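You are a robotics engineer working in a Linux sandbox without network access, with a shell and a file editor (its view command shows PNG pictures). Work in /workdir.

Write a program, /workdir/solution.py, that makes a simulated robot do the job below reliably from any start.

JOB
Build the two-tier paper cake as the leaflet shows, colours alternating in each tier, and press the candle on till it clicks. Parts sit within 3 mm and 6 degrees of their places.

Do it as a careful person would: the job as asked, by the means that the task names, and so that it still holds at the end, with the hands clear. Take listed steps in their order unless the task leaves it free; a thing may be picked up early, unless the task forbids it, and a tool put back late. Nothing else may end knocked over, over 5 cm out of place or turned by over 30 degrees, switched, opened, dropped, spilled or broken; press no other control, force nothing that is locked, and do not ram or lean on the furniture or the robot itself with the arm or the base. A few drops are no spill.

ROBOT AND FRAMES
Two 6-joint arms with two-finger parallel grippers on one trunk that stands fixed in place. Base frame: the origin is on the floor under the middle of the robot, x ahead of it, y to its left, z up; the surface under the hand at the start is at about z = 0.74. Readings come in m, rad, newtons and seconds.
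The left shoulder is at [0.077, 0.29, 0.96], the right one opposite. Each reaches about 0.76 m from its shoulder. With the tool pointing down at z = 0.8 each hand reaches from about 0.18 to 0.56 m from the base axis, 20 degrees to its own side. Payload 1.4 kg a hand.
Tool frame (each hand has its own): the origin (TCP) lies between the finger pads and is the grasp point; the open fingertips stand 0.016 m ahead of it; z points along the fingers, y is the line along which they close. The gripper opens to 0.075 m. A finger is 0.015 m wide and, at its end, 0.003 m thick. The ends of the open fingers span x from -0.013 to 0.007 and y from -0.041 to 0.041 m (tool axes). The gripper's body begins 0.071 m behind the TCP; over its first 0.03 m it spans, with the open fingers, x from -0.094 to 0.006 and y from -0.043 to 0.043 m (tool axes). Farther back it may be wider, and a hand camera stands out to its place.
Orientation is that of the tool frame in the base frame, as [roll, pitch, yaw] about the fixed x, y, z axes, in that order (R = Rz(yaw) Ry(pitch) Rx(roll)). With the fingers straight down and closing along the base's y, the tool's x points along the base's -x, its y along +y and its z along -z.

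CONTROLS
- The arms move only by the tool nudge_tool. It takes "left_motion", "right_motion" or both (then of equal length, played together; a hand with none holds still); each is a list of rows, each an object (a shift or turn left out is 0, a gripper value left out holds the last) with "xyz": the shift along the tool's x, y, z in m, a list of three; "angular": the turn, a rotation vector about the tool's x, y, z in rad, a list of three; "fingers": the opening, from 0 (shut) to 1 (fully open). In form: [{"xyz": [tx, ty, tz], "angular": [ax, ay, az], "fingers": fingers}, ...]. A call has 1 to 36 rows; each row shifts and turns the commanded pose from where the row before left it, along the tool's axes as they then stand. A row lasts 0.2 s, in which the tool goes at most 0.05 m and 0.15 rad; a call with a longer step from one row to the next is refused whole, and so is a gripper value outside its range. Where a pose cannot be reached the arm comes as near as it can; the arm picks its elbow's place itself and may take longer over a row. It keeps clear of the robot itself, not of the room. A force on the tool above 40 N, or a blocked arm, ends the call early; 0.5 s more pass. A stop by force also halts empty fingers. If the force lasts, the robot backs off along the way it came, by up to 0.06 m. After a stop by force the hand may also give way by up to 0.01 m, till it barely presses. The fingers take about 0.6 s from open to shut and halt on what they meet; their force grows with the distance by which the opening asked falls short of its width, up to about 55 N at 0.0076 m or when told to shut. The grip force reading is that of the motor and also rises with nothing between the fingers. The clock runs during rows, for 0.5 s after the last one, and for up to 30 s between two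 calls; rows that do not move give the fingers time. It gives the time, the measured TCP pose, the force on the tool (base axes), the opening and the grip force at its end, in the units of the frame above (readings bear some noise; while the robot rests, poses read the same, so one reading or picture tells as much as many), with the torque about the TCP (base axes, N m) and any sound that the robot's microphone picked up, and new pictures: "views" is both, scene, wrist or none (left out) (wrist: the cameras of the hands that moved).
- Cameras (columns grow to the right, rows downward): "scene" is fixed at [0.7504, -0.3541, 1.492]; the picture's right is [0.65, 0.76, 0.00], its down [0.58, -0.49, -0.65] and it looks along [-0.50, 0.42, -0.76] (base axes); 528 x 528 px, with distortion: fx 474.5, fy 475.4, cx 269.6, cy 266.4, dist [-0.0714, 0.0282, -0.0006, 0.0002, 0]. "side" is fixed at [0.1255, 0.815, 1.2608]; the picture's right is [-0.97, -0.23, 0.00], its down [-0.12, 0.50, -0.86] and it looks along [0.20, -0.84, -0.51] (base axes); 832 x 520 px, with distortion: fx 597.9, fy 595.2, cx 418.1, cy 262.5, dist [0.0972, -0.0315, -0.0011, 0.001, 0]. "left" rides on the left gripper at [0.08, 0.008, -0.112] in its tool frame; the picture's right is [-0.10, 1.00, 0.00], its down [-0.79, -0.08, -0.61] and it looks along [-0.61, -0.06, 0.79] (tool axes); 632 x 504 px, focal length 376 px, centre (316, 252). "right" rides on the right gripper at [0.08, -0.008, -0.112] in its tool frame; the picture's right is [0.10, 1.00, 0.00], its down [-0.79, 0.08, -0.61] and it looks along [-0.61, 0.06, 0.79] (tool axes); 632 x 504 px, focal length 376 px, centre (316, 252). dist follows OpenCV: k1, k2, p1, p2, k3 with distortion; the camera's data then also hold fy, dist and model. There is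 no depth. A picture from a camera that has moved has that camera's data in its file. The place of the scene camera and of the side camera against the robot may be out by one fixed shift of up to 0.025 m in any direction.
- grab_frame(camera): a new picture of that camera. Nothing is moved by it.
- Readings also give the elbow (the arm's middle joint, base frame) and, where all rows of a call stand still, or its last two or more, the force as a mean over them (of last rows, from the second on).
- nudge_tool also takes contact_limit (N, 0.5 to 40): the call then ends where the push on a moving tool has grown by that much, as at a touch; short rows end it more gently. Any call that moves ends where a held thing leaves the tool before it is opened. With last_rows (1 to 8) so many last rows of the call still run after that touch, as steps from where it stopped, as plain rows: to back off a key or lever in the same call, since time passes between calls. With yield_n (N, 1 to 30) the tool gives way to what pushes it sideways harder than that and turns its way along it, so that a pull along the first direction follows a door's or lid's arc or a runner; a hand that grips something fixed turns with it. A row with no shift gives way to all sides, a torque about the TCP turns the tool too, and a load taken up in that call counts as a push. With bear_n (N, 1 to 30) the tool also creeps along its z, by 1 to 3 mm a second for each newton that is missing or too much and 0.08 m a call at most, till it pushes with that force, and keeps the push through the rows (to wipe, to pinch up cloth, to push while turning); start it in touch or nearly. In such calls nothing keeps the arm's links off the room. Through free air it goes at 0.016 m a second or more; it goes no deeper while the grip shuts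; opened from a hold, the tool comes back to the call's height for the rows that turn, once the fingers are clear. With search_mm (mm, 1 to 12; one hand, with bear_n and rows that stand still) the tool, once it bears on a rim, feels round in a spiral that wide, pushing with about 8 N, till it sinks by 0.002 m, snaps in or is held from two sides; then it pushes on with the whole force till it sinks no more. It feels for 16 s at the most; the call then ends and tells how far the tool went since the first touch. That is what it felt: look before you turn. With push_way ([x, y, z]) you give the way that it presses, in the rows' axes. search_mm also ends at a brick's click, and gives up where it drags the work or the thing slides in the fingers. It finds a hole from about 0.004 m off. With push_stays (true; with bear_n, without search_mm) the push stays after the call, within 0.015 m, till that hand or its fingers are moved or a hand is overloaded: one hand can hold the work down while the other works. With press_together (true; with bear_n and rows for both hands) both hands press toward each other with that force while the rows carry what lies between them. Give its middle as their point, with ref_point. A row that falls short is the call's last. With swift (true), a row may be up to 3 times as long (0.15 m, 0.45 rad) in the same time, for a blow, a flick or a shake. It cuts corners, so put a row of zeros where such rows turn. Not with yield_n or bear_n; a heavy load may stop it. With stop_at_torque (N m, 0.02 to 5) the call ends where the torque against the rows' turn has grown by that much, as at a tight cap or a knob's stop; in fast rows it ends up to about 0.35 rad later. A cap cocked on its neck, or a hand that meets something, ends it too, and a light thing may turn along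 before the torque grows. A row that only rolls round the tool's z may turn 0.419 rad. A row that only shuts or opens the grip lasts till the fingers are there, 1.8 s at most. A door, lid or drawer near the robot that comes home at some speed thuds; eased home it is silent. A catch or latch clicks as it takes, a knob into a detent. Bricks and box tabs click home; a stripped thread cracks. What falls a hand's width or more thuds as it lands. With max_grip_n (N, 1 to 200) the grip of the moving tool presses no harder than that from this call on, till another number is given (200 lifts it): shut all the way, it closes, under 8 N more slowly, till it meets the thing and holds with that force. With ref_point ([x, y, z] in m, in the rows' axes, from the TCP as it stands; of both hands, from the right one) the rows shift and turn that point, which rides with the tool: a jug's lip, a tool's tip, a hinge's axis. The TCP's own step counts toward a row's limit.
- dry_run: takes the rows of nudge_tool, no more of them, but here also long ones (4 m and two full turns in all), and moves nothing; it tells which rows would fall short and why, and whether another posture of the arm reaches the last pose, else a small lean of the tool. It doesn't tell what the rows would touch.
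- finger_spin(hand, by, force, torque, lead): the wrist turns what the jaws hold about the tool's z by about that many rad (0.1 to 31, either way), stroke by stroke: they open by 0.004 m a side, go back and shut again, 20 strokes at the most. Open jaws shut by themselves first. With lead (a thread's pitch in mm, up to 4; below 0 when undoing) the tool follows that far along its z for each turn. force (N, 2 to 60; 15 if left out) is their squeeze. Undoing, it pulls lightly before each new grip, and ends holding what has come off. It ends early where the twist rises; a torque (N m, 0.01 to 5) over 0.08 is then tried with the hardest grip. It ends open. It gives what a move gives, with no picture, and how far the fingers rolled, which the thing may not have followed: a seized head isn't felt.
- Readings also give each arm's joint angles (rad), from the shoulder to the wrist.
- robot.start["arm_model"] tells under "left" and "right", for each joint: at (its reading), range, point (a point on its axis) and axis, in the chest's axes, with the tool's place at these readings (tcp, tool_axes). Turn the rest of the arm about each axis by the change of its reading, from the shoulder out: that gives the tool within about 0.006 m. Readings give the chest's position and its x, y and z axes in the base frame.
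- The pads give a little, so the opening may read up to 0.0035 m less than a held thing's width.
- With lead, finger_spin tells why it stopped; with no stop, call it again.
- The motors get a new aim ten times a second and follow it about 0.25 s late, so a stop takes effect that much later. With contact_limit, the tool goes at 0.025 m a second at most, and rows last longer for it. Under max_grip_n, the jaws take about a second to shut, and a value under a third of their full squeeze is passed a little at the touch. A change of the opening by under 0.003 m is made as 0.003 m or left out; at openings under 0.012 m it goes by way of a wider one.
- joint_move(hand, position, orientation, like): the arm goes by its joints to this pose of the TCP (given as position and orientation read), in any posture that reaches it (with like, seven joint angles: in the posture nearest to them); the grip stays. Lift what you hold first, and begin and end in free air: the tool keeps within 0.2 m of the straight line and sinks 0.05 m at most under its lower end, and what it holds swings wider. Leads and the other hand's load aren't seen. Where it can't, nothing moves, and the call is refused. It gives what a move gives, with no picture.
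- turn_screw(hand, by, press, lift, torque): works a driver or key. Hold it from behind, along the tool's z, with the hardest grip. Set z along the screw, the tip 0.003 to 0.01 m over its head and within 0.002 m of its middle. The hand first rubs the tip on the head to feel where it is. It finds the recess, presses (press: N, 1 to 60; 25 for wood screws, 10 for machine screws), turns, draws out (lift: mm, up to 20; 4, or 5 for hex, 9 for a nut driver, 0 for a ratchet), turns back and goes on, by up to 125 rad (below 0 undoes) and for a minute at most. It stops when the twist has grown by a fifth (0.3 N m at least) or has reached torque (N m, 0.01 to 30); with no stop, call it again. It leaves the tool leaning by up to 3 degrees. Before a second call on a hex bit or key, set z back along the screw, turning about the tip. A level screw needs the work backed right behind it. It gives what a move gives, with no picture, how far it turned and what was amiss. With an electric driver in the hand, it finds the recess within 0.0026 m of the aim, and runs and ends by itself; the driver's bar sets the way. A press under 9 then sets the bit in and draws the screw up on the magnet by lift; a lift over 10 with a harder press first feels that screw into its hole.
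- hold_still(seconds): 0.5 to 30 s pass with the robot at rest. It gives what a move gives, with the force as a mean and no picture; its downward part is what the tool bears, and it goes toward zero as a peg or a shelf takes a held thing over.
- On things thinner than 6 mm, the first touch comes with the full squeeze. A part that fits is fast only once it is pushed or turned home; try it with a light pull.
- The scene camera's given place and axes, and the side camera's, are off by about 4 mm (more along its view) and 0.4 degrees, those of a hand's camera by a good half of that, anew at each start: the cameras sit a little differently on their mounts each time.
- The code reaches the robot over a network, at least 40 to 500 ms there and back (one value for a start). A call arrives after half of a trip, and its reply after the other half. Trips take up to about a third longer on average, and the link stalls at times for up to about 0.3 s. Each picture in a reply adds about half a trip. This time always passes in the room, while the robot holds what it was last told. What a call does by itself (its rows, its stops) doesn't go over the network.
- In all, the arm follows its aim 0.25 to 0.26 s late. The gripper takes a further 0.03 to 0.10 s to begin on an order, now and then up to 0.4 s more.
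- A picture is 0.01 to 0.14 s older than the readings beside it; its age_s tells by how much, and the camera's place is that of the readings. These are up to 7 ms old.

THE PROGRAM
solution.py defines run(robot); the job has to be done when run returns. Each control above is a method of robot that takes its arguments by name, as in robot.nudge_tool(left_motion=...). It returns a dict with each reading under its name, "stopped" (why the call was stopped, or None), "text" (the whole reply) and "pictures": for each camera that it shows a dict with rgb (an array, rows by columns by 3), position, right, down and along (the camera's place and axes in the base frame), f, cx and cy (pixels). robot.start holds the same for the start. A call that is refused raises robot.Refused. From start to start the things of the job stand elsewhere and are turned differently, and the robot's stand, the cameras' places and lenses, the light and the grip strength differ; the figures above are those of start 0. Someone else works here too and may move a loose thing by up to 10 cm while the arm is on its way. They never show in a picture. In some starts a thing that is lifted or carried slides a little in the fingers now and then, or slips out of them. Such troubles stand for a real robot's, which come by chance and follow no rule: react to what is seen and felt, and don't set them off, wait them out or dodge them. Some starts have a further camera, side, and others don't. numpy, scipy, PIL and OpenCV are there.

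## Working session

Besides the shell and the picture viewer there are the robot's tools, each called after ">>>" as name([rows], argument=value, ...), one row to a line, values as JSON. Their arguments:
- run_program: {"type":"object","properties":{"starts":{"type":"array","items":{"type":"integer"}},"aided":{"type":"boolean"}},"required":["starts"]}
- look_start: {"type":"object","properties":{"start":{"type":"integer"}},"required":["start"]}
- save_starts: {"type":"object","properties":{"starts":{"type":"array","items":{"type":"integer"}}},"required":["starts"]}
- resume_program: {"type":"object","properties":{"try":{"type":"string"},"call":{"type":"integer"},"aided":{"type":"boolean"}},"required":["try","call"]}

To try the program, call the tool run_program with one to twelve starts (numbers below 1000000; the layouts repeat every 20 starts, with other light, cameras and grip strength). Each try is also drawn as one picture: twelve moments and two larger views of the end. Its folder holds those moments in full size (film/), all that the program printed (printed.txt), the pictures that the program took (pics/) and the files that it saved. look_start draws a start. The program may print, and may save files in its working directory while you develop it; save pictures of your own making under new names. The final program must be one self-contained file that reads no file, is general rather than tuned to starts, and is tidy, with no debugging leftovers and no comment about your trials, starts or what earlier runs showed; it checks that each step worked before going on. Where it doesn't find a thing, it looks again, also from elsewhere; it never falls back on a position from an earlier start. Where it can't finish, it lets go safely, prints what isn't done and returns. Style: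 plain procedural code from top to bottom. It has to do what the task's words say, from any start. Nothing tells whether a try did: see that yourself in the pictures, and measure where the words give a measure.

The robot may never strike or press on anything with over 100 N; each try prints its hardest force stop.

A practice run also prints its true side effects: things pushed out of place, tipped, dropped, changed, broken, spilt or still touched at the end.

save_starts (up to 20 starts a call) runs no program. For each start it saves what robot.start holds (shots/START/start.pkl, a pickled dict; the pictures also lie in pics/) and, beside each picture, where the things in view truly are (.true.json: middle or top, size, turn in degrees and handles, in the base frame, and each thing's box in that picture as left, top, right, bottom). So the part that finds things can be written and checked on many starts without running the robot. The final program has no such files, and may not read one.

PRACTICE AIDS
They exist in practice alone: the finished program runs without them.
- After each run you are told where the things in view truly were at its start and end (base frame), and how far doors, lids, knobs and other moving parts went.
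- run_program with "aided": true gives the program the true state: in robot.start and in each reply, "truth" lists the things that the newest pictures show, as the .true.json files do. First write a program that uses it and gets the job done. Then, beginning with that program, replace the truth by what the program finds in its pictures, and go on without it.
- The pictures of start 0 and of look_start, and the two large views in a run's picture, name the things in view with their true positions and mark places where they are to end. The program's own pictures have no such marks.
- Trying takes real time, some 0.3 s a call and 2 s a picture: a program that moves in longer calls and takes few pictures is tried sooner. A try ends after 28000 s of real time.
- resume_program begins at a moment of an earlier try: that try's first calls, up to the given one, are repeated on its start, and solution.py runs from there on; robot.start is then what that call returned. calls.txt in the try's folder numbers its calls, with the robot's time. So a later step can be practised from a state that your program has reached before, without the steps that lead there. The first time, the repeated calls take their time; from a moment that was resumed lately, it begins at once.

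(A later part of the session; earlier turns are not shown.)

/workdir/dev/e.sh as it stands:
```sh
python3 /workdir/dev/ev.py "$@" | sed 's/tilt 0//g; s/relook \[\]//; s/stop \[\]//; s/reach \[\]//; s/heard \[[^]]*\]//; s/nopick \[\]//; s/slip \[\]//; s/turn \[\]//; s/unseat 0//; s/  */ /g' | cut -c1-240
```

>>> run_program(starts=[360,361,362,363,364,365,366,367,368,369,370,371], aided=true)

```text
start 360: the program ran to its end; ended at 1106 s after 619 calls; force stops 0; side effects: none; picture: runs/042_start360/film.png
truly, at the start (base frame, m): gold cake drum middle [0.27, 0.071, 0.804], turned 4.0 degrees; large pink cake wedge middle [0.211, 0.233, 0.772], turned 1.0 degrees; large brown cake wedge middle [0.212, 0.313, 0.772], turned -179.0 degrees; large pink cake wedge middle [0.307, 0.315, 0.772], turned 1.0 degrees; large brown cake wedge middle [0.207, 0.393, 0.772], turned 1.0 degrees; large pink cake wedge middle [0.309, 0.396, 0.772], turned -179.0 degrees; large brown cake wedge middle [0.312, 0.236, 0.772], turned -179.0 degrees; large pink cake wedge middle [0.407, 0.238, 0.772], turned 1.0 degrees; large brown cake wedge middle [0.408, 0.318, 0.772], turned -179.0 degrees; small tier board middle [0.389, -0.231, 0.778], turned -89.0 degrees; small yellow cake wedge middle [0.215, -0.107, 0.768], turned 10.0 degrees; small white cake wedge middle [0.217, -0.186, 0.768], turned -6.0 degrees; small yellow cake wedge middle [0.285, -0.105, 0.768], turned -10.0 degrees; small white cake wedge middle [0.219, -0.267, 0.768], turned 7.0 degrees; small yellow cake wedge middle [0.289, -0.266, 0.768], turned 13.0 degrees; small white cake wedge middle [0.287, -0.185, 0.768], turned -3.0 degrees
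truly, at the end (base frame, m): gold cake drum middle [0.27, 0.071, 0.804], turned 4.0 degrees; large pink cake wedge middle [0.268, 0.12, 0.784], turned 92.0 degrees; large brown cake wedge middle [0.234, 0.105, 0.784], turned 137.0 degrees; large pink cake wedge middle [0.272, 0.021, 0.784], turned -88.0 degrees; large brown cake wedge middle [0.305, 0.106, 0.784], turned 47.0 degrees; large pink cake wedge middle [0.22, 0.069, 0.784], turned -179.0 degrees; large brown cake wedge middle [0.237, 0.035, 0.784], turned -133.0 degrees; large pink cake wedge middle [0.32, 0.072, 0.784], turned 1.0 degrees; large brown cake wedge middle [0.306, 0.037, 0.784], turned -44.0 degrees; small tier board middle [0.27, 0.07, 0.823], turned 62.0 degrees; small yellow cake wedge middle [0.271, 0.039, 0.824], turned -88.0 degrees; small white cake wedge middle [0.244, 0.054, 0.824], turned -148.0 degrees; small yellow cake wedge middle [0.297, 0.087, 0.824], turned 31.0 degrees; small white cake wedge middle [0.298, 0.055, 0.824], turned -28.0 degrees; small yellow cake wedge middle [0.241, 0.084, 0.824], turned 152.0 degrees; small white cake wedge middle [0.27, 0.102, 0.824], turned 92.0 degrees
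The cake is built and the candle is on.
calls 619 cpu 129 MB 217

start 361: the program ran to its end; ended at 1307 s after 735 calls; force stops 0; side effects: none; picture: runs/042_start361/film.png
truly, at the start (base frame, m): gold cake drum middle [0.437, 0.167, 0.804], turned -114.0 degrees; large pink cake wedge middle [0.33, 0.342, 0.772], turned -2.0 degrees; large brown cake wedge middle [0.335, 0.422, 0.772], turned 178.0 degrees; large pink cake wedge middle [0.43, 0.419, 0.772], turned -2.0 degrees; large brown cake wedge middle [0.335, 0.502, 0.772], turned -2.0 degrees; large pink cake wedge middle [0.436, 0.499, 0.772], turned 178.0 degrees; large brown cake wedge middle [0.431, 0.339, 0.772], turned 178.0 degrees; large pink cake wedge middle [0.526, 0.336, 0.772], turned -2.0 degrees; large brown cake wedge middle [0.531, 0.416, 0.772], turned 178.0 degrees; small tier board middle [0.502, -0.157, 0.778], turned -49.0 degrees; small yellow cake wedge middle [0.317, 0.002, 0.768], turned 7.0 degrees; small white cake wedge middle [0.314, -0.078, 0.768], turned -9.0 degrees; small yellow cake wedge middle [0.387, 0.0, 0.768], turned -13.0 degrees; small white cake wedge middle [0.312, -0.158, 0.768], turned 4.0 degrees; small yellow cake wedge middle [0.382, -0.161, 0.768], turned 10.0 degrees; small white cake wedge middle [0.37, -0.308, 0.763], turned 79.0 degrees
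truly, at the end (base frame, m): gold cake drum middle [0.438, 0.167, 0.804], turned -114.0 degrees; large pink cake wedge middle [0.437, 0.118, 0.784], turned -92.0 degrees; large brown cake wedge middle [0.401, 0.134, 0.784], turned -138.0 degrees; large pink cake wedge middle [0.439, 0.217, 0.784], turned 88.0 degrees; large brown cake wedge middle [0.471, 0.132, 0.784], turned -47.0 degrees; large pink cake wedge middle [0.389, 0.17, 0.784], turned 178.0 degrees; large brown cake wedge middle [0.404, 0.204, 0.784], turned 133.0 degrees; large pink cake wedge middle [0.487, 0.166, 0.784], turned -2.0 degrees; large brown cake wedge middle [0.473, 0.201, 0.784], turned 43.0 degrees; small tier board middle [0.438, 0.167, 0.823], turned 54.0 degrees; small yellow cake wedge middle [0.411, 0.183, 0.824], turned 149.0 degrees; small white cake wedge middle [0.439, 0.198, 0.824], turned 88.0 degrees; small yellow cake wedge middle [0.439, 0.136, 0.824], turned -92.0 degrees; small white cake wedge middle [0.466, 0.15, 0.824], turned -31.0 degrees; small yellow cake wedge middle [0.465, 0.182, 0.824], turned 28.0 degrees; small white cake wedge middle [0.411, 0.152, 0.824], turned -151.0 degrees
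The cake is built and the candle is on.
calls 735 cpu 130 MB 214

start 362: the program ran to its end; ended at 1214 s after 547 calls; force stops 0; side effects: none; picture: runs/042_start362/film.png
truly, at the start (base frame, m): gold cake drum middle [0.493, 0.075, 0.804], turned -92.0 degrees; large pink cake wedge middle [0.379, 0.247, 0.772], turned -2.0 degrees; large brown cake wedge middle [0.385, 0.327, 0.772], turned 178.0 degrees; large pink cake wedge middle [0.479, 0.324, 0.772], turned -2.0 degrees; large brown cake wedge middle [0.384, 0.407, 0.772], turned -2.0 degrees; large pink cake wedge middle [0.485, 0.404, 0.772], turned 178.0 degrees; large brown cake wedge middle [0.48, 0.244, 0.772], turned 178.0 degrees; large pink cake wedge middle [0.575, 0.24, 0.772], turned -2.0 degrees; large brown cake wedge middle [0.581, 0.32, 0.772], turned 178.0 degrees; small tier board middle [0.557, -0.247, 0.778], turned -78.0 degrees; small yellow cake wedge middle [0.364, -0.093, 0.768], turned 7.0 degrees; small white cake wedge middle [0.362, -0.172, 0.768], turned -9.0 degrees; small yellow cake wedge middle [0.434, -0.095, 0.768], turned -13.0 degrees; small white cake wedge middle [0.359, -0.253, 0.768], turned 4.0 degrees; small yellow cake wedge middle [0.429, -0.256, 0.768], turned 10.0 degrees; small white cake wedge middle [0.432, -0.175, 0.768], turned -6.0 degrees
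truly, at the end (base frame, m): gold cake drum middle [0.493, 0.075, 0.804], turned -92.0 degrees; large pink cake wedge middle [0.493, 0.124, 0.784], turned 89.0 degrees; large brown cake wedge middle [0.528, 0.109, 0.784], turned 44.0 degrees; large pink cake wedge middle [0.443, 0.077, 0.784], turned 178.0 degrees; large brown cake wedge middle [0.527, 0.039, 0.784], turned -47.0 degrees; large pink cake wedge middle [0.491, 0.025, 0.784], turned -91.0 degrees; large brown cake wedge middle [0.458, 0.112, 0.784], turned 133.0 degrees; large pink cake wedge middle [0.542, 0.074, 0.784], turned -1.0 degrees; large brown cake wedge middle [0.456, 0.04, 0.784], turned -137.0 degrees; small tier board middle [0.493, 0.075, 0.823], turned -2.0 degrees; small yellow cake wedge middle [0.467, 0.091, 0.824], turned 151.0 degrees; small white cake wedge middle [0.493, 0.106, 0.824], turned 91.0 degrees; small yellow cake wedge middle [0.52, 0.091, 0.824], turned 32.0 degrees; small white cake wedge middle [0.467, 0.06, 0.824], turned -149.0 degrees; small yellow cake wedge middle [0.494, 0.043, 0.824], turned -88.0 degrees; small white cake wedge middle [0.52, 0.06, 0.824], turned -28.0 degrees
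The cake is built and the candle is on.
calls 547 cpu 113 MB 217

start 363: the program ran to its end; ended at 1047 s after 554 calls; force stops 0; side effects: none; picture: runs/042_start363/film.png
truly, at the start (base frame, m): gold cake drum middle [0.384, 0.113, 0.804], turned -88.0 degrees; large pink cake wedge middle [0.258, 0.276, 0.772], turned 2.0 degrees; large brown cake wedge middle [0.258, 0.356, 0.772], turned -178.0 degrees; large pink cake wedge middle [0.353, 0.36, 0.772], turned 2.0 degrees; large brown cake wedge middle [0.252, 0.436, 0.772], turned 2.0 degrees; large pink cake wedge middle [0.353, 0.44, 0.772], turned -178.0 degrees; large brown cake wedge middle [0.359, 0.28, 0.772], turned -178.0 degrees; large pink cake wedge middle [0.454, 0.283, 0.772], turned 2.0 degrees; large brown cake wedge middle [0.454, 0.363, 0.772], turned -178.0 degrees; small tier board middle [0.443, -0.185, 0.778], turned -88.0 degrees; small yellow cake wedge middle [0.268, -0.064, 0.768], turned 11.0 degrees; small white cake wedge middle [0.271, -0.144, 0.768], turned -5.0 degrees; small yellow cake wedge middle [0.338, -0.061, 0.768], turned -9.0 degrees; small white cake wedge middle [0.274, -0.224, 0.768], turned 8.0 degrees; small yellow cake wedge middle [0.344, -0.222, 0.768], turned 14.0 degrees; small white cake wedge middle [0.34, -0.141, 0.768], turned -2.0 degrees
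truly, at the end (base frame, m): gold cake drum middle [0.384, 0.113, 0.804], turned -88.0 degrees; large pink cake wedge middle [0.381, 0.162, 0.784], turned 93.0 degrees; large brown cake wedge middle [0.347, 0.146, 0.784], turned 138.0 degrees; large pink cake wedge middle [0.433, 0.116, 0.784], turned 2.0 degrees; large brown cake wedge middle [0.416, 0.149, 0.784], turned 48.0 degrees; large pink cake wedge middle [0.334, 0.111, 0.784], turned -177.0 degrees; large brown cake wedge middle [0.42, 0.08, 0.784], turned -42.0 degrees; large pink cake wedge middle [0.385, 0.063, 0.784], turned -88.0 degrees; large brown cake wedge middle [0.35, 0.076, 0.784], turned -133.0 degrees; small tier board middle [0.384, 0.112, 0.823], turned -57.0 degrees; small yellow cake wedge middle [0.354, 0.126, 0.824], turned 154.0 degrees; small white cake wedge middle [0.412, 0.098, 0.824], turned -26.0 degrees; small yellow cake wedge middle [0.409, 0.129, 0.824], turned 34.0 degrees; small white cake wedge middle [0.358, 0.095, 0.824], turned -146.0 degrees; small yellow cake wedge middle [0.385, 0.081, 0.824], turned -87.0 degrees; small white cake wedge middle [0.381, 0.142, 0.824], turned 93.0 degrees
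The cake is built and the candle is on.
calls 554 cpu 101 MB 214

start 364: the program ran to its end; ended at 1033 s after 592 calls; force stops 0; side effects: none; picture: runs/042_start364/film.png
truly, at the start (base frame, m): gold cake drum middle [0.338, 0.089, 0.804], turned -94.0 degrees; large pink cake wedge middle [0.23, 0.264, 0.772], turned -4.0 degrees; large brown cake wedge middle [0.238, 0.344, 0.772], turned 176.0 degrees; large pink cake wedge middle [0.333, 0.338, 0.772], turned -4.0 degrees; large brown cake wedge middle [0.24, 0.424, 0.772], turned -4.0 degrees; large pink cake wedge middle [0.341, 0.417, 0.772], turned 176.0 degrees; large brown cake wedge middle [0.331, 0.258, 0.772], turned 176.0 degrees; large pink cake wedge middle [0.426, 0.252, 0.772], turned -4.0 degrees; large brown cake wedge middle [0.434, 0.331, 0.772], turned 176.0 degrees; small tier board middle [0.387, -0.228, 0.778], turned -74.0 degrees; small yellow cake wedge middle [0.205, -0.075, 0.768], turned 5.0 degrees; small white cake wedge middle [0.199, -0.154, 0.768], turned -11.0 degrees; small yellow cake wedge middle [0.274, -0.079, 0.768], turned -15.0 degrees; small white cake wedge middle [0.194, -0.235, 0.768], turned 2.0 degrees; small yellow cake wedge middle [0.264, -0.24, 0.768], turned 8.0 degrees; small white cake wedge middle [0.269, -0.159, 0.768], turned -8.0 degrees
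truly, at the end (base frame, m): gold cake drum middle [0.338, 0.089, 0.804], turned -94.0 degrees; large pink cake wedge middle [0.341, 0.138, 0.784], turned 87.0 degrees; large brown cake wedge middle [0.306, 0.126, 0.784], turned 132.0 degrees; large pink cake wedge middle [0.335, 0.04, 0.784], turned -94.0 degrees; large brown cake wedge middle [0.375, 0.121, 0.784], turned 42.0 degrees; large pink cake wedge middle [0.288, 0.093, 0.784], turned 177.0 degrees; large brown cake wedge middle [0.3, 0.056, 0.784], turned -139.0 degrees; large pink cake wedge middle [0.387, 0.086, 0.784], turned -4.0 degrees; large brown cake wedge middle [0.371, 0.053, 0.784], turned -49.0 degrees; small tier board middle [0.338, 0.089, 0.823], turned 76.0 degrees; small yellow cake wedge middle [0.335, 0.057, 0.824], turned -93.0 degrees; small white cake wedge middle [0.31, 0.076, 0.824], turned -153.0 degrees; small yellow cake wedge middle [0.366, 0.103, 0.824], turned 26.0 degrees; small white cake wedge middle [0.363, 0.071, 0.824], turned -33.0 degrees; small yellow cake wedge middle [0.311, 0.107, 0.824], turned 147.0 degrees; small white cake wedge middle [0.339, 0.12, 0.824], turned 86.0 degrees
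The cake is built and the candle is on.
calls 592 cpu 115 MB 216

start 365: the program ran to its end; ended at 1236 s after 558 calls; force stops 0; side effects: none; picture: runs/042_start365/film.png
truly, at the start (base frame, m): gold cake drum middle [0.384, 0.175, 0.804], turned -17.0 degrees; large pink cake wedge middle [0.298, 0.342, 0.772], turned 2.0 degrees; large brown cake wedge middle [0.298, 0.422, 0.772], turned -178.0 degrees; large pink cake wedge middle [0.393, 0.426, 0.772], turned 2.0 degrees; large brown cake wedge middle [0.292, 0.502, 0.772], turned 2.0 degrees; large pink cake wedge middle [0.393, 0.506, 0.772], turned -178.0 degrees; large brown cake wedge middle [0.399, 0.346, 0.772], turned -178.0 degrees; large pink cake wedge middle [0.494, 0.35, 0.772], turned 2.0 degrees; large brown cake wedge middle [0.494, 0.43, 0.772], turned -178.0 degrees; small tier board middle [0.5, -0.133, 0.778], turned -11.0 degrees; small yellow cake wedge middle [0.309, 0.002, 0.768], turned 11.0 degrees; small white cake wedge middle [0.312, -0.078, 0.768], turned -5.0 degrees; small yellow cake wedge middle [0.379, 0.005, 0.768], turned -9.0 degrees; small white cake wedge middle [0.315, -0.158, 0.768], turned 8.0 degrees; small yellow cake wedge middle [0.385, -0.156, 0.768], turned 14.0 degrees; small white cake wedge middle [0.382, -0.075, 0.768], turned -2.0 degrees
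truly, at the end (base frame, m): gold cake drum middle [0.384, 0.175, 0.804], turned -17.0 degrees; large pink cake wedge middle [0.386, 0.126, 0.784], turned -87.0 degrees; large brown cake wedge middle [0.421, 0.143, 0.784], turned -42.0 degrees; large pink cake wedge middle [0.433, 0.178, 0.784], turned 3.0 degrees; large brown cake wedge middle [0.347, 0.209, 0.784], turned 138.0 degrees; large pink cake wedge middle [0.334, 0.173, 0.784], turned -177.0 degrees; large brown cake wedge middle [0.416, 0.212, 0.784], turned 48.0 degrees; large pink cake wedge middle [0.381, 0.224, 0.784], turned 93.0 degrees; large brown cake wedge middle [0.35, 0.138, 0.784], turned -132.0 degrees; small tier board middle [0.384, 0.176, 0.823], turned 34.0 degrees; small yellow cake wedge middle [0.385, 0.145, 0.824], turned -87.0 degrees; small white cake wedge middle [0.358, 0.159, 0.824], turned -147.0 degrees; small yellow cake wedge middle [0.41, 0.193, 0.824], turned 32.0 degrees; small white cake wedge middle [0.381, 0.207, 0.824], turned 92.0 degrees; small yellow cake wedge middle [0.355, 0.19, 0.824], turned 152.0 degrees; small white cake wedge middle [0.411, 0.162, 0.824], turned -27.0 degrees
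the brown part slipped out of the fingers
The cake is built and the candle is on.
calls 558 cpu 118 MB 214

start 366: the program ran to its end; ended at 1283 s after 682 calls; force stops 0; side effects: none; picture: runs/042_start366/film.png
truly, at the start (base frame, m): gold cake drum middle [0.441, 0.109, 0.804], turned -107.0 degrees; large pink cake wedge middle [0.373, 0.281, 0.772], turned -1.0 degrees; large brown cake wedge middle [0.377, 0.361, 0.772], turned 179.0 degrees; large pink cake wedge middle [0.472, 0.36, 0.772], turned -1.0 degrees; large brown cake wedge middle [0.375, 0.441, 0.772], turned -1.0 degrees; large pink cake wedge middle [0.476, 0.44, 0.772], turned 179.0 degrees; large brown cake wedge middle [0.475, 0.28, 0.772], turned 179.0 degrees; large pink cake wedge middle [0.569, 0.279, 0.772], turned -1.0 degrees; large brown cake wedge middle [0.573, 0.359, 0.772], turned 179.0 degrees; small tier board middle [0.536, -0.188, 0.778], turned -91.0 degrees; small yellow cake wedge middle [0.367, -0.059, 0.768], turned 8.0 degrees; small white cake wedge middle [0.366, -0.138, 0.768], turned -8.0 degrees; small yellow cake wedge middle [0.437, -0.059, 0.768], turned -12.0 degrees; small white cake wedge middle [0.365, -0.219, 0.768], turned 5.0 degrees; small yellow cake wedge middle [0.435, -0.254, 0.768], turned -80.0 degrees; small white cake wedge middle [0.436, -0.139, 0.768], turned -5.0 degrees
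truly, at the end (base frame, m): gold cake drum middle [0.441, 0.109, 0.804], turned -107.0 degrees; large pink cake wedge middle [0.441, 0.059, 0.784], turned -89.0 degrees; large brown cake wedge middle [0.477, 0.075, 0.784], turned -45.0 degrees; large pink cake wedge middle [0.491, 0.11, 0.784], turned 0.0 degrees; large brown cake wedge middle [0.405, 0.074, 0.784], turned -135.0 degrees; large pink cake wedge middle [0.44, 0.158, 0.784], turned 90.0 degrees; large brown cake wedge middle [0.405, 0.144, 0.784], turned 136.0 degrees; large pink cake wedge middle [0.391, 0.109, 0.784], turned -179.0 degrees; large brown cake wedge middle [0.475, 0.144, 0.784], turned 45.0 degrees; small tier board middle [0.441, 0.108, 0.823], turned -60.0 degrees; small yellow cake wedge middle [0.468, 0.124, 0.824], turned 31.0 degrees; small white cake wedge middle [0.44, 0.14, 0.824], turned 89.0 degrees; small yellow cake wedge middle [0.413, 0.124, 0.824], turned 150.0 degrees; small white cake wedge middle [0.413, 0.092, 0.824], turned -150.0 degrees; small yellow cake wedge middle [0.441, 0.076, 0.824], turned -90.0 degrees; small white cake wedge middle [0.468, 0.093, 0.824], turned -30.0 degrees
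The cake is built and the candle is on.
calls 682 cpu 112 MB 214

start 367: the program ran to its end; ended at 1125 s after 575 calls; force stops 0; side effects: none; picture: runs/042_start367/film.png
truly, at the start (base frame, m): gold cake drum middle [0.44, 0.098, 0.804], turned 179.0 degrees; large pink cake wedge middle [0.323, 0.292, 0.772], turned 0.0 degrees; large brown cake wedge middle [0.326, 0.372, 0.772], turned 180.0 degrees; large pink cake wedge middle [0.421, 0.371, 0.772], turned 0.0 degrees; large brown cake wedge middle [0.324, 0.452, 0.772], turned 0.0 degrees; large pink cake wedge middle [0.425, 0.451, 0.772], turned 180.0 degrees; large brown cake wedge middle [0.424, 0.291, 0.772], turned 180.0 degrees; large pink cake wedge middle [0.519, 0.291, 0.772], turned 0.0 degrees; large brown cake wedge middle [0.522, 0.371, 0.772], turned 180.0 degrees; small tier board middle [0.487, -0.177, 0.778], turned -90.0 degrees; small yellow cake wedge middle [0.317, -0.048, 0.768], turned 9.0 degrees; small white cake wedge middle [0.317, -0.128, 0.768], turned -7.0 degrees; small yellow cake wedge middle [0.387, -0.048, 0.768], turned -11.0 degrees; small white cake wedge middle [0.316, -0.208, 0.768], turned 6.0 degrees; small yellow cake wedge middle [0.386, -0.209, 0.768], turned 12.0 degrees; small white cake wedge middle [0.387, -0.128, 0.768], turned -4.0 degrees
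truly, at the end (base frame, m): gold cake drum middle [0.44, 0.098, 0.804], turned 179.0 degrees; large pink cake wedge middle [0.439, 0.048, 0.784], turned -90.0 degrees; large brown cake wedge middle [0.474, 0.134, 0.784], turned 45.0 degrees; large pink cake wedge middle [0.49, 0.098, 0.784], turned 0.0 degrees; large brown cake wedge middle [0.403, 0.064, 0.784], turned -135.0 degrees; large pink cake wedge middle [0.39, 0.099, 0.784], turned 180.0 degrees; large brown cake wedge middle [0.475, 0.063, 0.784], turned -45.0 degrees; large pink cake wedge middle [0.439, 0.148, 0.784], turned 90.0 degrees; large brown cake wedge middle [0.404, 0.134, 0.784], turned 136.0 degrees; small tier board middle [0.44, 0.098, 0.823], turned -61.0 degrees; small yellow cake wedge middle [0.412, 0.114, 0.824], turned 150.0 degrees; small white cake wedge middle [0.439, 0.129, 0.824], turned 89.0 degrees; small yellow cake wedge middle [0.468, 0.115, 0.824], turned 31.0 degrees; small white cake wedge middle [0.413, 0.082, 0.824], turned -150.0 degrees; small yellow cake wedge middle [0.439, 0.067, 0.824], turned -90.0 degrees; small white cake wedge middle [0.467, 0.084, 0.824], turned -30.0 degrees
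The cake is built and the candle is on.
calls 575 cpu 98 MB 205

start 368: the program ran to its end; ended at 1044 s after 579 calls; force stops 0; side effects: none; picture: runs/042_start368/film.png
truly, at the start (base frame, m): gold cake drum middle [0.31, 0.137, 0.804], turned -173.0 degrees; large pink cake wedge middle [0.226, 0.301, 0.772], turned -1.0 degrees; large brown cake wedge middle [0.231, 0.381, 0.772], turned 179.0 degrees; large pink cake wedge middle [0.326, 0.379, 0.772], turned -1.0 degrees; large brown cake wedge middle [0.23, 0.461, 0.772], turned -1.0 degrees; large pink cake wedge middle [0.331, 0.459, 0.772], turned 179.0 degrees; large brown cake wedge middle [0.327, 0.299, 0.772], turned 179.0 degrees; large pink cake wedge middle [0.422, 0.297, 0.772], turned -1.0 degrees; large brown cake wedge middle [0.427, 0.377, 0.772], turned 179.0 degrees; small tier board middle [0.409, -0.174, 0.778], turned -85.0 degrees; small yellow cake wedge middle [0.216, -0.039, 0.768], turned 8.0 degrees; small white cake wedge middle [0.214, -0.118, 0.768], turned -8.0 degrees; small yellow cake wedge middle [0.286, -0.039, 0.768], turned -12.0 degrees; small white cake wedge middle [0.212, -0.199, 0.768], turned 5.0 degrees; small yellow cake wedge middle [0.296, -0.221, 0.768], turned 47.0 degrees; small white cake wedge middle [0.284, -0.12, 0.768], turned -5.0 degrees
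truly, at the end (base frame, m): gold cake drum middle [0.31, 0.136, 0.804], turned -173.0 degrees; large pink cake wedge middle [0.311, 0.185, 0.784], turned 89.0 degrees; large brown cake wedge middle [0.276, 0.171, 0.784], turned 134.0 degrees; large pink cake wedge middle [0.31, 0.087, 0.784], turned -91.0 degrees; large brown cake wedge middle [0.346, 0.17, 0.784], turned 45.0 degrees; large pink cake wedge middle [0.261, 0.137, 0.784], turned 179.0 degrees; large brown cake wedge middle [0.274, 0.101, 0.784], turned -136.0 degrees; large pink cake wedge middle [0.359, 0.136, 0.784], turned -1.0 degrees; large brown cake wedge middle [0.344, 0.101, 0.784], turned -46.0 degrees; small tier board middle [0.31, 0.136, 0.823], turned -40.0 degrees; small yellow cake wedge middle [0.283, 0.152, 0.824], turned 149.0 degrees; small white cake wedge middle [0.311, 0.166, 0.824], turned 89.0 degrees; small yellow cake wedge middle [0.338, 0.151, 0.824], turned 30.0 degrees; small white cake wedge middle [0.283, 0.121, 0.824], turned -150.0 degrees; small yellow cake wedge middle [0.31, 0.105, 0.824], turned -90.0 degrees; small white cake wedge middle [0.337, 0.12, 0.824], turned -30.0 degrees
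The cake is built and the candle is on.
calls 579 cpu 111 MB 204

start 369: the program ran to its end; ended at 1247 s after 564 calls; force stops 0; side effects: none; picture: runs/042_start369/film.png
truly, at the start (base frame, m): gold cake drum middle [0.438, -0.029, 0.804], turned -88.0 degrees; large pink cake wedge middle [0.313, 0.135, 0.772], turned 2.0 degrees; large brown cake wedge middle [0.314, 0.215, 0.772], turned -178.0 degrees; large pink cake wedge middle [0.408, 0.218, 0.772], turned 2.0 degrees; large brown cake wedge middle [0.308, 0.295, 0.772], turned 2.0 degrees; large pink cake wedge middle [0.409, 0.298, 0.772], turned -178.0 degrees; large brown cake wedge middle [0.414, 0.138, 0.772], turned -178.0 degrees; large pink cake wedge middle [0.509, 0.142, 0.772], turned 2.0 degrees; large brown cake wedge middle [0.51, 0.222, 0.772], turned -178.0 degrees; small tier board middle [0.496, -0.327, 0.778], turned -88.0 degrees; small yellow cake wedge middle [0.321, -0.205, 0.768], turned 11.0 degrees; small white cake wedge middle [0.324, -0.285, 0.768], turned -5.0 degrees; small yellow cake wedge middle [0.391, -0.202, 0.768], turned -9.0 degrees; small white cake wedge middle [0.327, -0.365, 0.768], turned 8.0 degrees; small yellow cake wedge middle [0.397, -0.363, 0.768], turned 14.0 degrees; small white cake wedge middle [0.394, -0.282, 0.768], turned -2.0 degrees
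truly, at the end (base frame, m): gold cake drum middle [0.438, -0.029, 0.804], turned -88.0 degrees; large pink cake wedge middle [0.439, -0.078, 0.784], turned -89.0 degrees; large brown cake wedge middle [0.403, 0.005, 0.784], turned 136.0 degrees; large pink cake wedge middle [0.437, 0.021, 0.784], turned 91.0 degrees; large brown cake wedge middle [0.473, -0.063, 0.784], turned -44.0 degrees; large pink cake wedge middle [0.388, -0.029, 0.784], turned -179.0 degrees; large brown cake wedge middle [0.404, -0.064, 0.784], turned -135.0 degrees; large pink cake wedge middle [0.489, -0.028, 0.784], turned 1.0 degrees; large brown cake wedge middle [0.472, 0.006, 0.784], turned 46.0 degrees; small tier board middle [0.438, -0.029, 0.823], turned 122.0 degrees; small yellow cake wedge middle [0.41, -0.013, 0.824], turned 150.0 degrees; small white cake wedge middle [0.438, 0.003, 0.824], turned 90.0 degrees; small yellow cake wedge middle [0.436, -0.061, 0.824], turned -89.0 degrees; small white cake wedge middle [0.41, -0.045, 0.824], turned -149.0 degrees; small yellow cake wedge middle [0.466, -0.012, 0.824], turned 31.0 degrees; small white cake wedge middle [0.464, -0.044, 0.824], turned -30.0 degrees
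The cake is built and the candle is on.
calls 564 cpu 120 MB 214

start 370: the program ran to its end; ended at 1258 s after 637 calls; force stops 0; side effects: none; picture: runs/042_start370/film.png
truly, at the start (base frame, m): gold cake drum middle [0.385, 0.097, 0.804], turned -90.0 degrees; large pink cake wedge middle [0.265, 0.265, 0.772], turned 0.0 degrees; large brown cake wedge middle [0.269, 0.345, 0.772], turned 180.0 degrees; large pink cake wedge middle [0.364, 0.345, 0.772], turned 0.0 degrees; large brown cake wedge middle [0.266, 0.425, 0.772], turned 0.0 degrees; large pink cake wedge middle [0.367, 0.425, 0.772], turned 180.0 degrees; large brown cake wedge middle [0.367, 0.265, 0.772], turned 180.0 degrees; large pink cake wedge middle [0.461, 0.264, 0.772], turned 0.0 degrees; large brown cake wedge middle [0.465, 0.344, 0.772], turned 180.0 degrees; small tier board middle [0.432, -0.203, 0.778], turned -90.0 degrees; small yellow cake wedge middle [0.261, -0.075, 0.768], turned 9.0 degrees; small white cake wedge middle [0.261, -0.155, 0.768], turned -7.0 degrees; small yellow cake wedge middle [0.331, -0.075, 0.768], turned -11.0 degrees; small white cake wedge middle [0.261, -0.235, 0.768], turned 6.0 degrees; small yellow cake wedge middle [0.331, -0.236, 0.768], turned 12.0 degrees; small white cake wedge middle [0.331, -0.155, 0.768], turned -4.0 degrees
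truly, at the end (base frame, m): gold cake drum middle [0.385, 0.097, 0.804], turned -90.0 degrees; large pink cake wedge middle [0.384, 0.146, 0.784], turned 90.0 degrees; large brown cake wedge middle [0.349, 0.062, 0.784], turned -133.0 degrees; large pink cake wedge middle [0.384, 0.047, 0.784], turned -89.0 degrees; large brown cake wedge middle [0.42, 0.132, 0.784], turned 45.0 degrees; large pink cake wedge middle [0.335, 0.097, 0.784], turned -179.0 degrees; large brown cake wedge middle [0.419, 0.062, 0.784], turned -45.0 degrees; large pink cake wedge middle [0.435, 0.096, 0.784], turned 0.0 degrees; large brown cake wedge middle [0.348, 0.132, 0.784], turned 135.0 degrees; small tier board middle [0.384, 0.097, 0.823], turned 137.0 degrees; small yellow cake wedge middle [0.41, 0.113, 0.824], turned 30.0 degrees; small white cake wedge middle [0.411, 0.081, 0.824], turned -28.0 degrees; small yellow cake wedge middle [0.384, 0.066, 0.824], turned -89.0 degrees; small white cake wedge middle [0.357, 0.08, 0.824], turned -149.0 degrees; small yellow cake wedge middle [0.356, 0.112, 0.824], turned 150.0 degrees; small white cake wedge middle [0.383, 0.128, 0.824], turned 91.0 degrees
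the brown part slipped out of the fingers
The cake is built and the candle is on.
calls 637 cpu 118 MB 216

start 371: the program ran to its end; ended at 1277 s after 621 calls; force stops 0; side effects: none; picture: runs/042_start371/film.png
truly, at the start (base frame, m): gold cake drum middle [0.326, 0.06, 0.804], turned -88.0 degrees; large pink cake wedge middle [0.2, 0.223, 0.772], turned 2.0 degrees; large brown cake wedge middle [0.2, 0.303, 0.772], turned -178.0 degrees; large pink cake wedge middle [0.294, 0.307, 0.772], turned 2.0 degrees; large brown cake wedge middle [0.193, 0.382, 0.772], turned 2.0 degrees; large pink cake wedge middle [0.294, 0.387, 0.772], turned -178.0 degrees; large brown cake wedge middle [0.301, 0.227, 0.772], turned -178.0 degrees; large pink cake wedge middle [0.396, 0.231, 0.772], turned 2.0 degrees; large brown cake wedge middle [0.396, 0.311, 0.772], turned -178.0 degrees; small tier board middle [0.387, -0.238, 0.778], turned -88.0 degrees; small yellow cake wedge middle [0.211, -0.118, 0.768], turned 11.0 degrees; small white cake wedge middle [0.214, -0.197, 0.768], turned -5.0 degrees; small yellow cake wedge middle [0.281, -0.114, 0.768], turned -9.0 degrees; small white cake wedge middle [0.217, -0.277, 0.768], turned 8.0 degrees; small yellow cake wedge middle [0.287, -0.275, 0.768], turned 14.0 degrees; small white cake wedge middle [0.284, -0.194, 0.768], turned -2.0 degrees
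truly, at the end (base frame, m): gold cake drum middle [0.326, 0.06, 0.804], turned -88.0 degrees; large pink cake wedge middle [0.323, 0.109, 0.784], turned 93.0 degrees; large brown cake wedge middle [0.362, 0.026, 0.784], turned -43.0 degrees; large pink cake wedge middle [0.376, 0.062, 0.784], turned 2.0 degrees; large brown cake wedge middle [0.293, 0.022, 0.784], turned -132.0 degrees; large pink cake wedge middle [0.276, 0.057, 0.784], turned -178.0 degrees; large brown cake wedge middle [0.29, 0.092, 0.784], turned 138.0 degrees; large pink cake wedge middle [0.328, 0.01, 0.784], turned -87.0 degrees; large brown cake wedge middle [0.36, 0.096, 0.784], turned 48.0 degrees; small tier board middle [0.326, 0.06, 0.823], turned -147.0 degrees; small yellow cake wedge middle [0.325, 0.028, 0.824], turned -89.0 degrees; small white cake wedge middle [0.299, 0.044, 0.824], turned -148.0 degrees; small yellow cake wedge middle [0.353, 0.076, 0.824], turned 32.0 degrees; small white cake wedge middle [0.353, 0.045, 0.824], turned -29.0 degrees; small yellow cake wedge middle [0.297, 0.075, 0.824], turned 152.0 degrees; small white cake wedge middle [0.325, 0.091, 0.824], turned 93.0 degrees
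The cake is built and the candle is on.
calls 621 cpu 136 MB 205
```

```bash
cd /workdir && bash dev/e.sh 042
```

```text
042_start360 large 8/8 max 1.5mm 0.7deg small 6/6 max 2.2mm 1.0deg phase 0.2 | plans 18 relay 1 insp 5 trim 0 nopick ['128'] est 1.3/0.7 [] OK
042_start361 large 8/8 max 1.4mm 1.1deg small 6/6 max 1.5mm 1.4deg phase 1.3 | plans 20 relay 1 insp 6 trim 1 turn ['-3.8', '-0.2'] nopick ['125', '141', '267'] est 1.7/1.6 [] OK
042_start362 large 8/8 max 1.4mm 0.6deg small 6/6 max 1.7mm 1.7deg phase 1.7 | plans 16 relay 0 insp 5 trim 0 est 1.4/1.0 [] OK
042_start363 large 8/8 max 1.5mm 0.7deg small 6/6 max 2.8mm 0.9deg phase 1.2 | plans 16 relay 0 insp 5 trim 0 est 1.5/1.7 [] OK
042_start364 large 8/8 max 1.3mm 0.7deg small 6/6 max 1.5mm 1.2deg phase -0.5 | plans 16 relay 0 insp 5 trim 0 est 1.2/1.4 [] OK
042_start365 large 8/8 max 1.1mm 0.1deg small 6/6 max 1.9mm 1.4deg phase 0.3 | plans 18 relay 1 insp 6 trim 0 turn ['-2.9', '-0.4'] slip ['198'] est 1.2/1.2 [] OK
042_start366 large 8/8 max 1.4mm 0.6deg small 6/6 max 1.3mm 1.6deg phase -0.0 | plans 17 relay 0 insp 5 trim 1 relook ['423'] est 1.6/1.3 [] OK
042_start367 large 8/8 max 2.0mm 1.2deg small 6/6 max 1.6mm 1.8deg phase 1.0 | plans 16 relay 0 insp 5 trim 1 est 1.7/2.0 [] OK
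042_start368 large 8/8 max 0.9mm 0.8deg small 6/6 max 1.8mm 1.0deg phase -0.2 | plans 16 relay 0 insp 5 trim 0 est 1.3/0.6 [] OK
042_start369 large 8/8 max 1.5mm 0.8deg small 6/6 max 1.8mm 1.4deg phase -1.2 | plans 17 relay 1 insp 5 trim 0 est 1.4/0.9 [] OK
042_start370 large 8/8 max 2.1mm 2.1deg small 6/6 max 2.2mm 1.1deg phase 1.3 | plans 18 relay 1 insp 5 trim 1 slip ['256'] est 1.1/1.6 [] OK
042_start371 large 8/8 max 1.4mm 0.8deg small 6/6 max 1.5mm 2.2deg phase -1.9 | plans 18 relay 2 insp 5 trim 0 est 1.2/1.4 [] OK
```

```bash
cd /workdir && cp -r src tmp/src_v10 && cat dev/t_up2.py dev/t_up3.py | head -90; cat dev/lib.py | head -70; grep -n "way_upright\|UPRIGHT" -A3 dev/wrap.py | head -40
```

```text
exec(open('/workdir/dev/lib.py').read())
def reaches(*a): return True
for d,key,i,st in pickle.load(open('/workdir/tmp/ups.pkl','rb')):
    set_state({0:st},0);p=state['parts'][i]
    if not lies(p): continue
    t=time.time();w=way_upright(p)
    print(d[-3:],key,p['kind'],middle_of(p).round(0),'spots',len(free_spots(p,-8,8)),None if w is None else '%s %.1f tool %.0f -> %.0f at %s q %s'%(w['hand'],w['cost'],180-tilt(w['source']@w['grasp'])/DEGREE,180-tilt(w['goal']@w['grasp'])/DEGREE,(w['goal']@w['grasp'])[:3,3].round(0),joints_for(state[w['hand']],w['goal']@w['grasp'])[0]),'%.0f s'%(time.time()-t))
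exec(open('/workdir/dev/t_up.py').read().split('CS=[]')[0])
for d,key,i,st in pickle.load(open('/workdir/tmp/ups.pkl','rb')):
    set_state({0:st},0);part=state['parts'][i]
    if not lies(part): continue
    model, points = MODELS[part["kind"]], gripper_points(width_of(part)+OPEN_BY)
    pivot = frame((model["grip"][0], 0, width_of(part) / 2));o=[];spots=free_spots(part,-8,8)
    for hand, side in product(HANDS, (-1, 1)):
        cyl=obstacles(hand,part)
        grasps = [pivot @ frame(NONE, spin * UP) @ frame(NONE, (side * np.pi / 2, 0, 0)) @ frame(-9 * UP) for spin in SPINS]
        ok=[g for g in grasps if (part['pose']@g)[2,2]<-.7 and why(state[hand],part['pose']@g,60,points,cyl) in('ok','parts')]
        if not ok: continue
        grasp=max(ok,key=lambda g:clearance(carried(part['pose']@g,points),cyl[1:]))
        tipped = frame(NONE, 30 * DEGREE * np.cross(UP, grasp[:3, 2])) @ frame(-model["middle"]);c=collections.Counter()
        for spot, turn in product(spots, SPINS):
            goal = frame(spot - carried(tipped, model["edges"][:, :3])[:, 2].min() * UP, turn * UP) @ tipped
            c[why(state[hand],goal@grasp,60,points,cyl)]+=1
        o.append('%s clear %.0f '%(hand[0],clearance(carried(part['pose']@grasp,points),cyl[1:]))+' '.join('%s:%d'%kv for kv in c.items() if kv[0] in('ok','parts','floor')))
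    print(d[-3:],key,part['kind'],' | '.join(o))
import pickle,time,json,glob,sys,os
exec(compile(''.join(open(f).read() for f in sorted(glob.glob('/workdir/src/p*.py'))),'/workdir/tmp/all.py','exec'))
open('/workdir/tmp/all.py','w').write(''.join(open(f).read() for f in sorted(glob.glob('/workdir/src/p*.py'))))
exec(open('/workdir/dev/show.py').read())
_tray_tint=tray_tint
def tray_tint(arm,tint): return _tray_tint(arm,tint) if 'tints' in arm else (arm['teal'][:3]/arm['teal'][3]).astype(np.float32)
exec(open('/workdir/dev/io_.py').read())
def set_state(S,n):
    state.clear();state.update(pickle.loads(S[n]))
    for h in HANDS: state[h]['tints']=state[h]['tints'].astype(np.float32)
def picture_of(L,n):
    h=L[n][1]['camera'];pic=dict(L[n][2]['pictures'][h]);pic['rgb']=cv2.imdecode(pic['rgb'],1);return h,pic
def idx(part): return [q is part for q in state['parts']].index(True)
53:    P('PLAN',None if not w else '%s %s#%d seat %s lean %.0f spin %.0f cost %.2f'%(w['hand'],w['part']['kind'],idx(w['part']),w['seat'],np.degrees(np.arcsin(w['grasp'][2,0])),w['spin']/DEGREE,w.get('cost',-1)),'' if not w or not lies(w['part']) else 'UPRIGHT tool %.0f -> %.0f part %.0f -> %.0f at %s'%(180-tilt(w['source']@w['grasp'])/DEGREE,180-tilt(w['goal']@w['grasp'])/DEGREE,tilt(w['source'])/DEGREE,tilt(w['goal'])/DEGREE,w['goal'][:3,3].round(0)),'cpu %.1f'%(time.process_time()-t));return w
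54:_way_upright=way_upright
55:def way_upright(part):
56-    state['robot'].states['plan%d'%state['robot'].n]=plain()
57:    w=_way_upright(part);P('UPRIGHT',idx(part),None if not w else '%s cost %.1f tool %.0f at %s'%(w['hand'],w['cost'],180-tilt(w['source']@w['grasp'])/DEGREE,w['goal'][:3,3].round(0)));return w
58-_set_upright=set_upright
59-def set_upright(way):
60:    _set_upright(way);P('UPRIGHTED',way['part']['doubt'] and not lies(way['part']),'gap %.1f'%gap_now(way['hand']))
61-_pick_up=pick_up
62-def pick_up(way):
63-    ok=_pick_up(way);P('PICK',ok,'gap %.1f'%gap_now(way['hand']),state['reply'][way['hand']+'_grasp_force']);return ok
```

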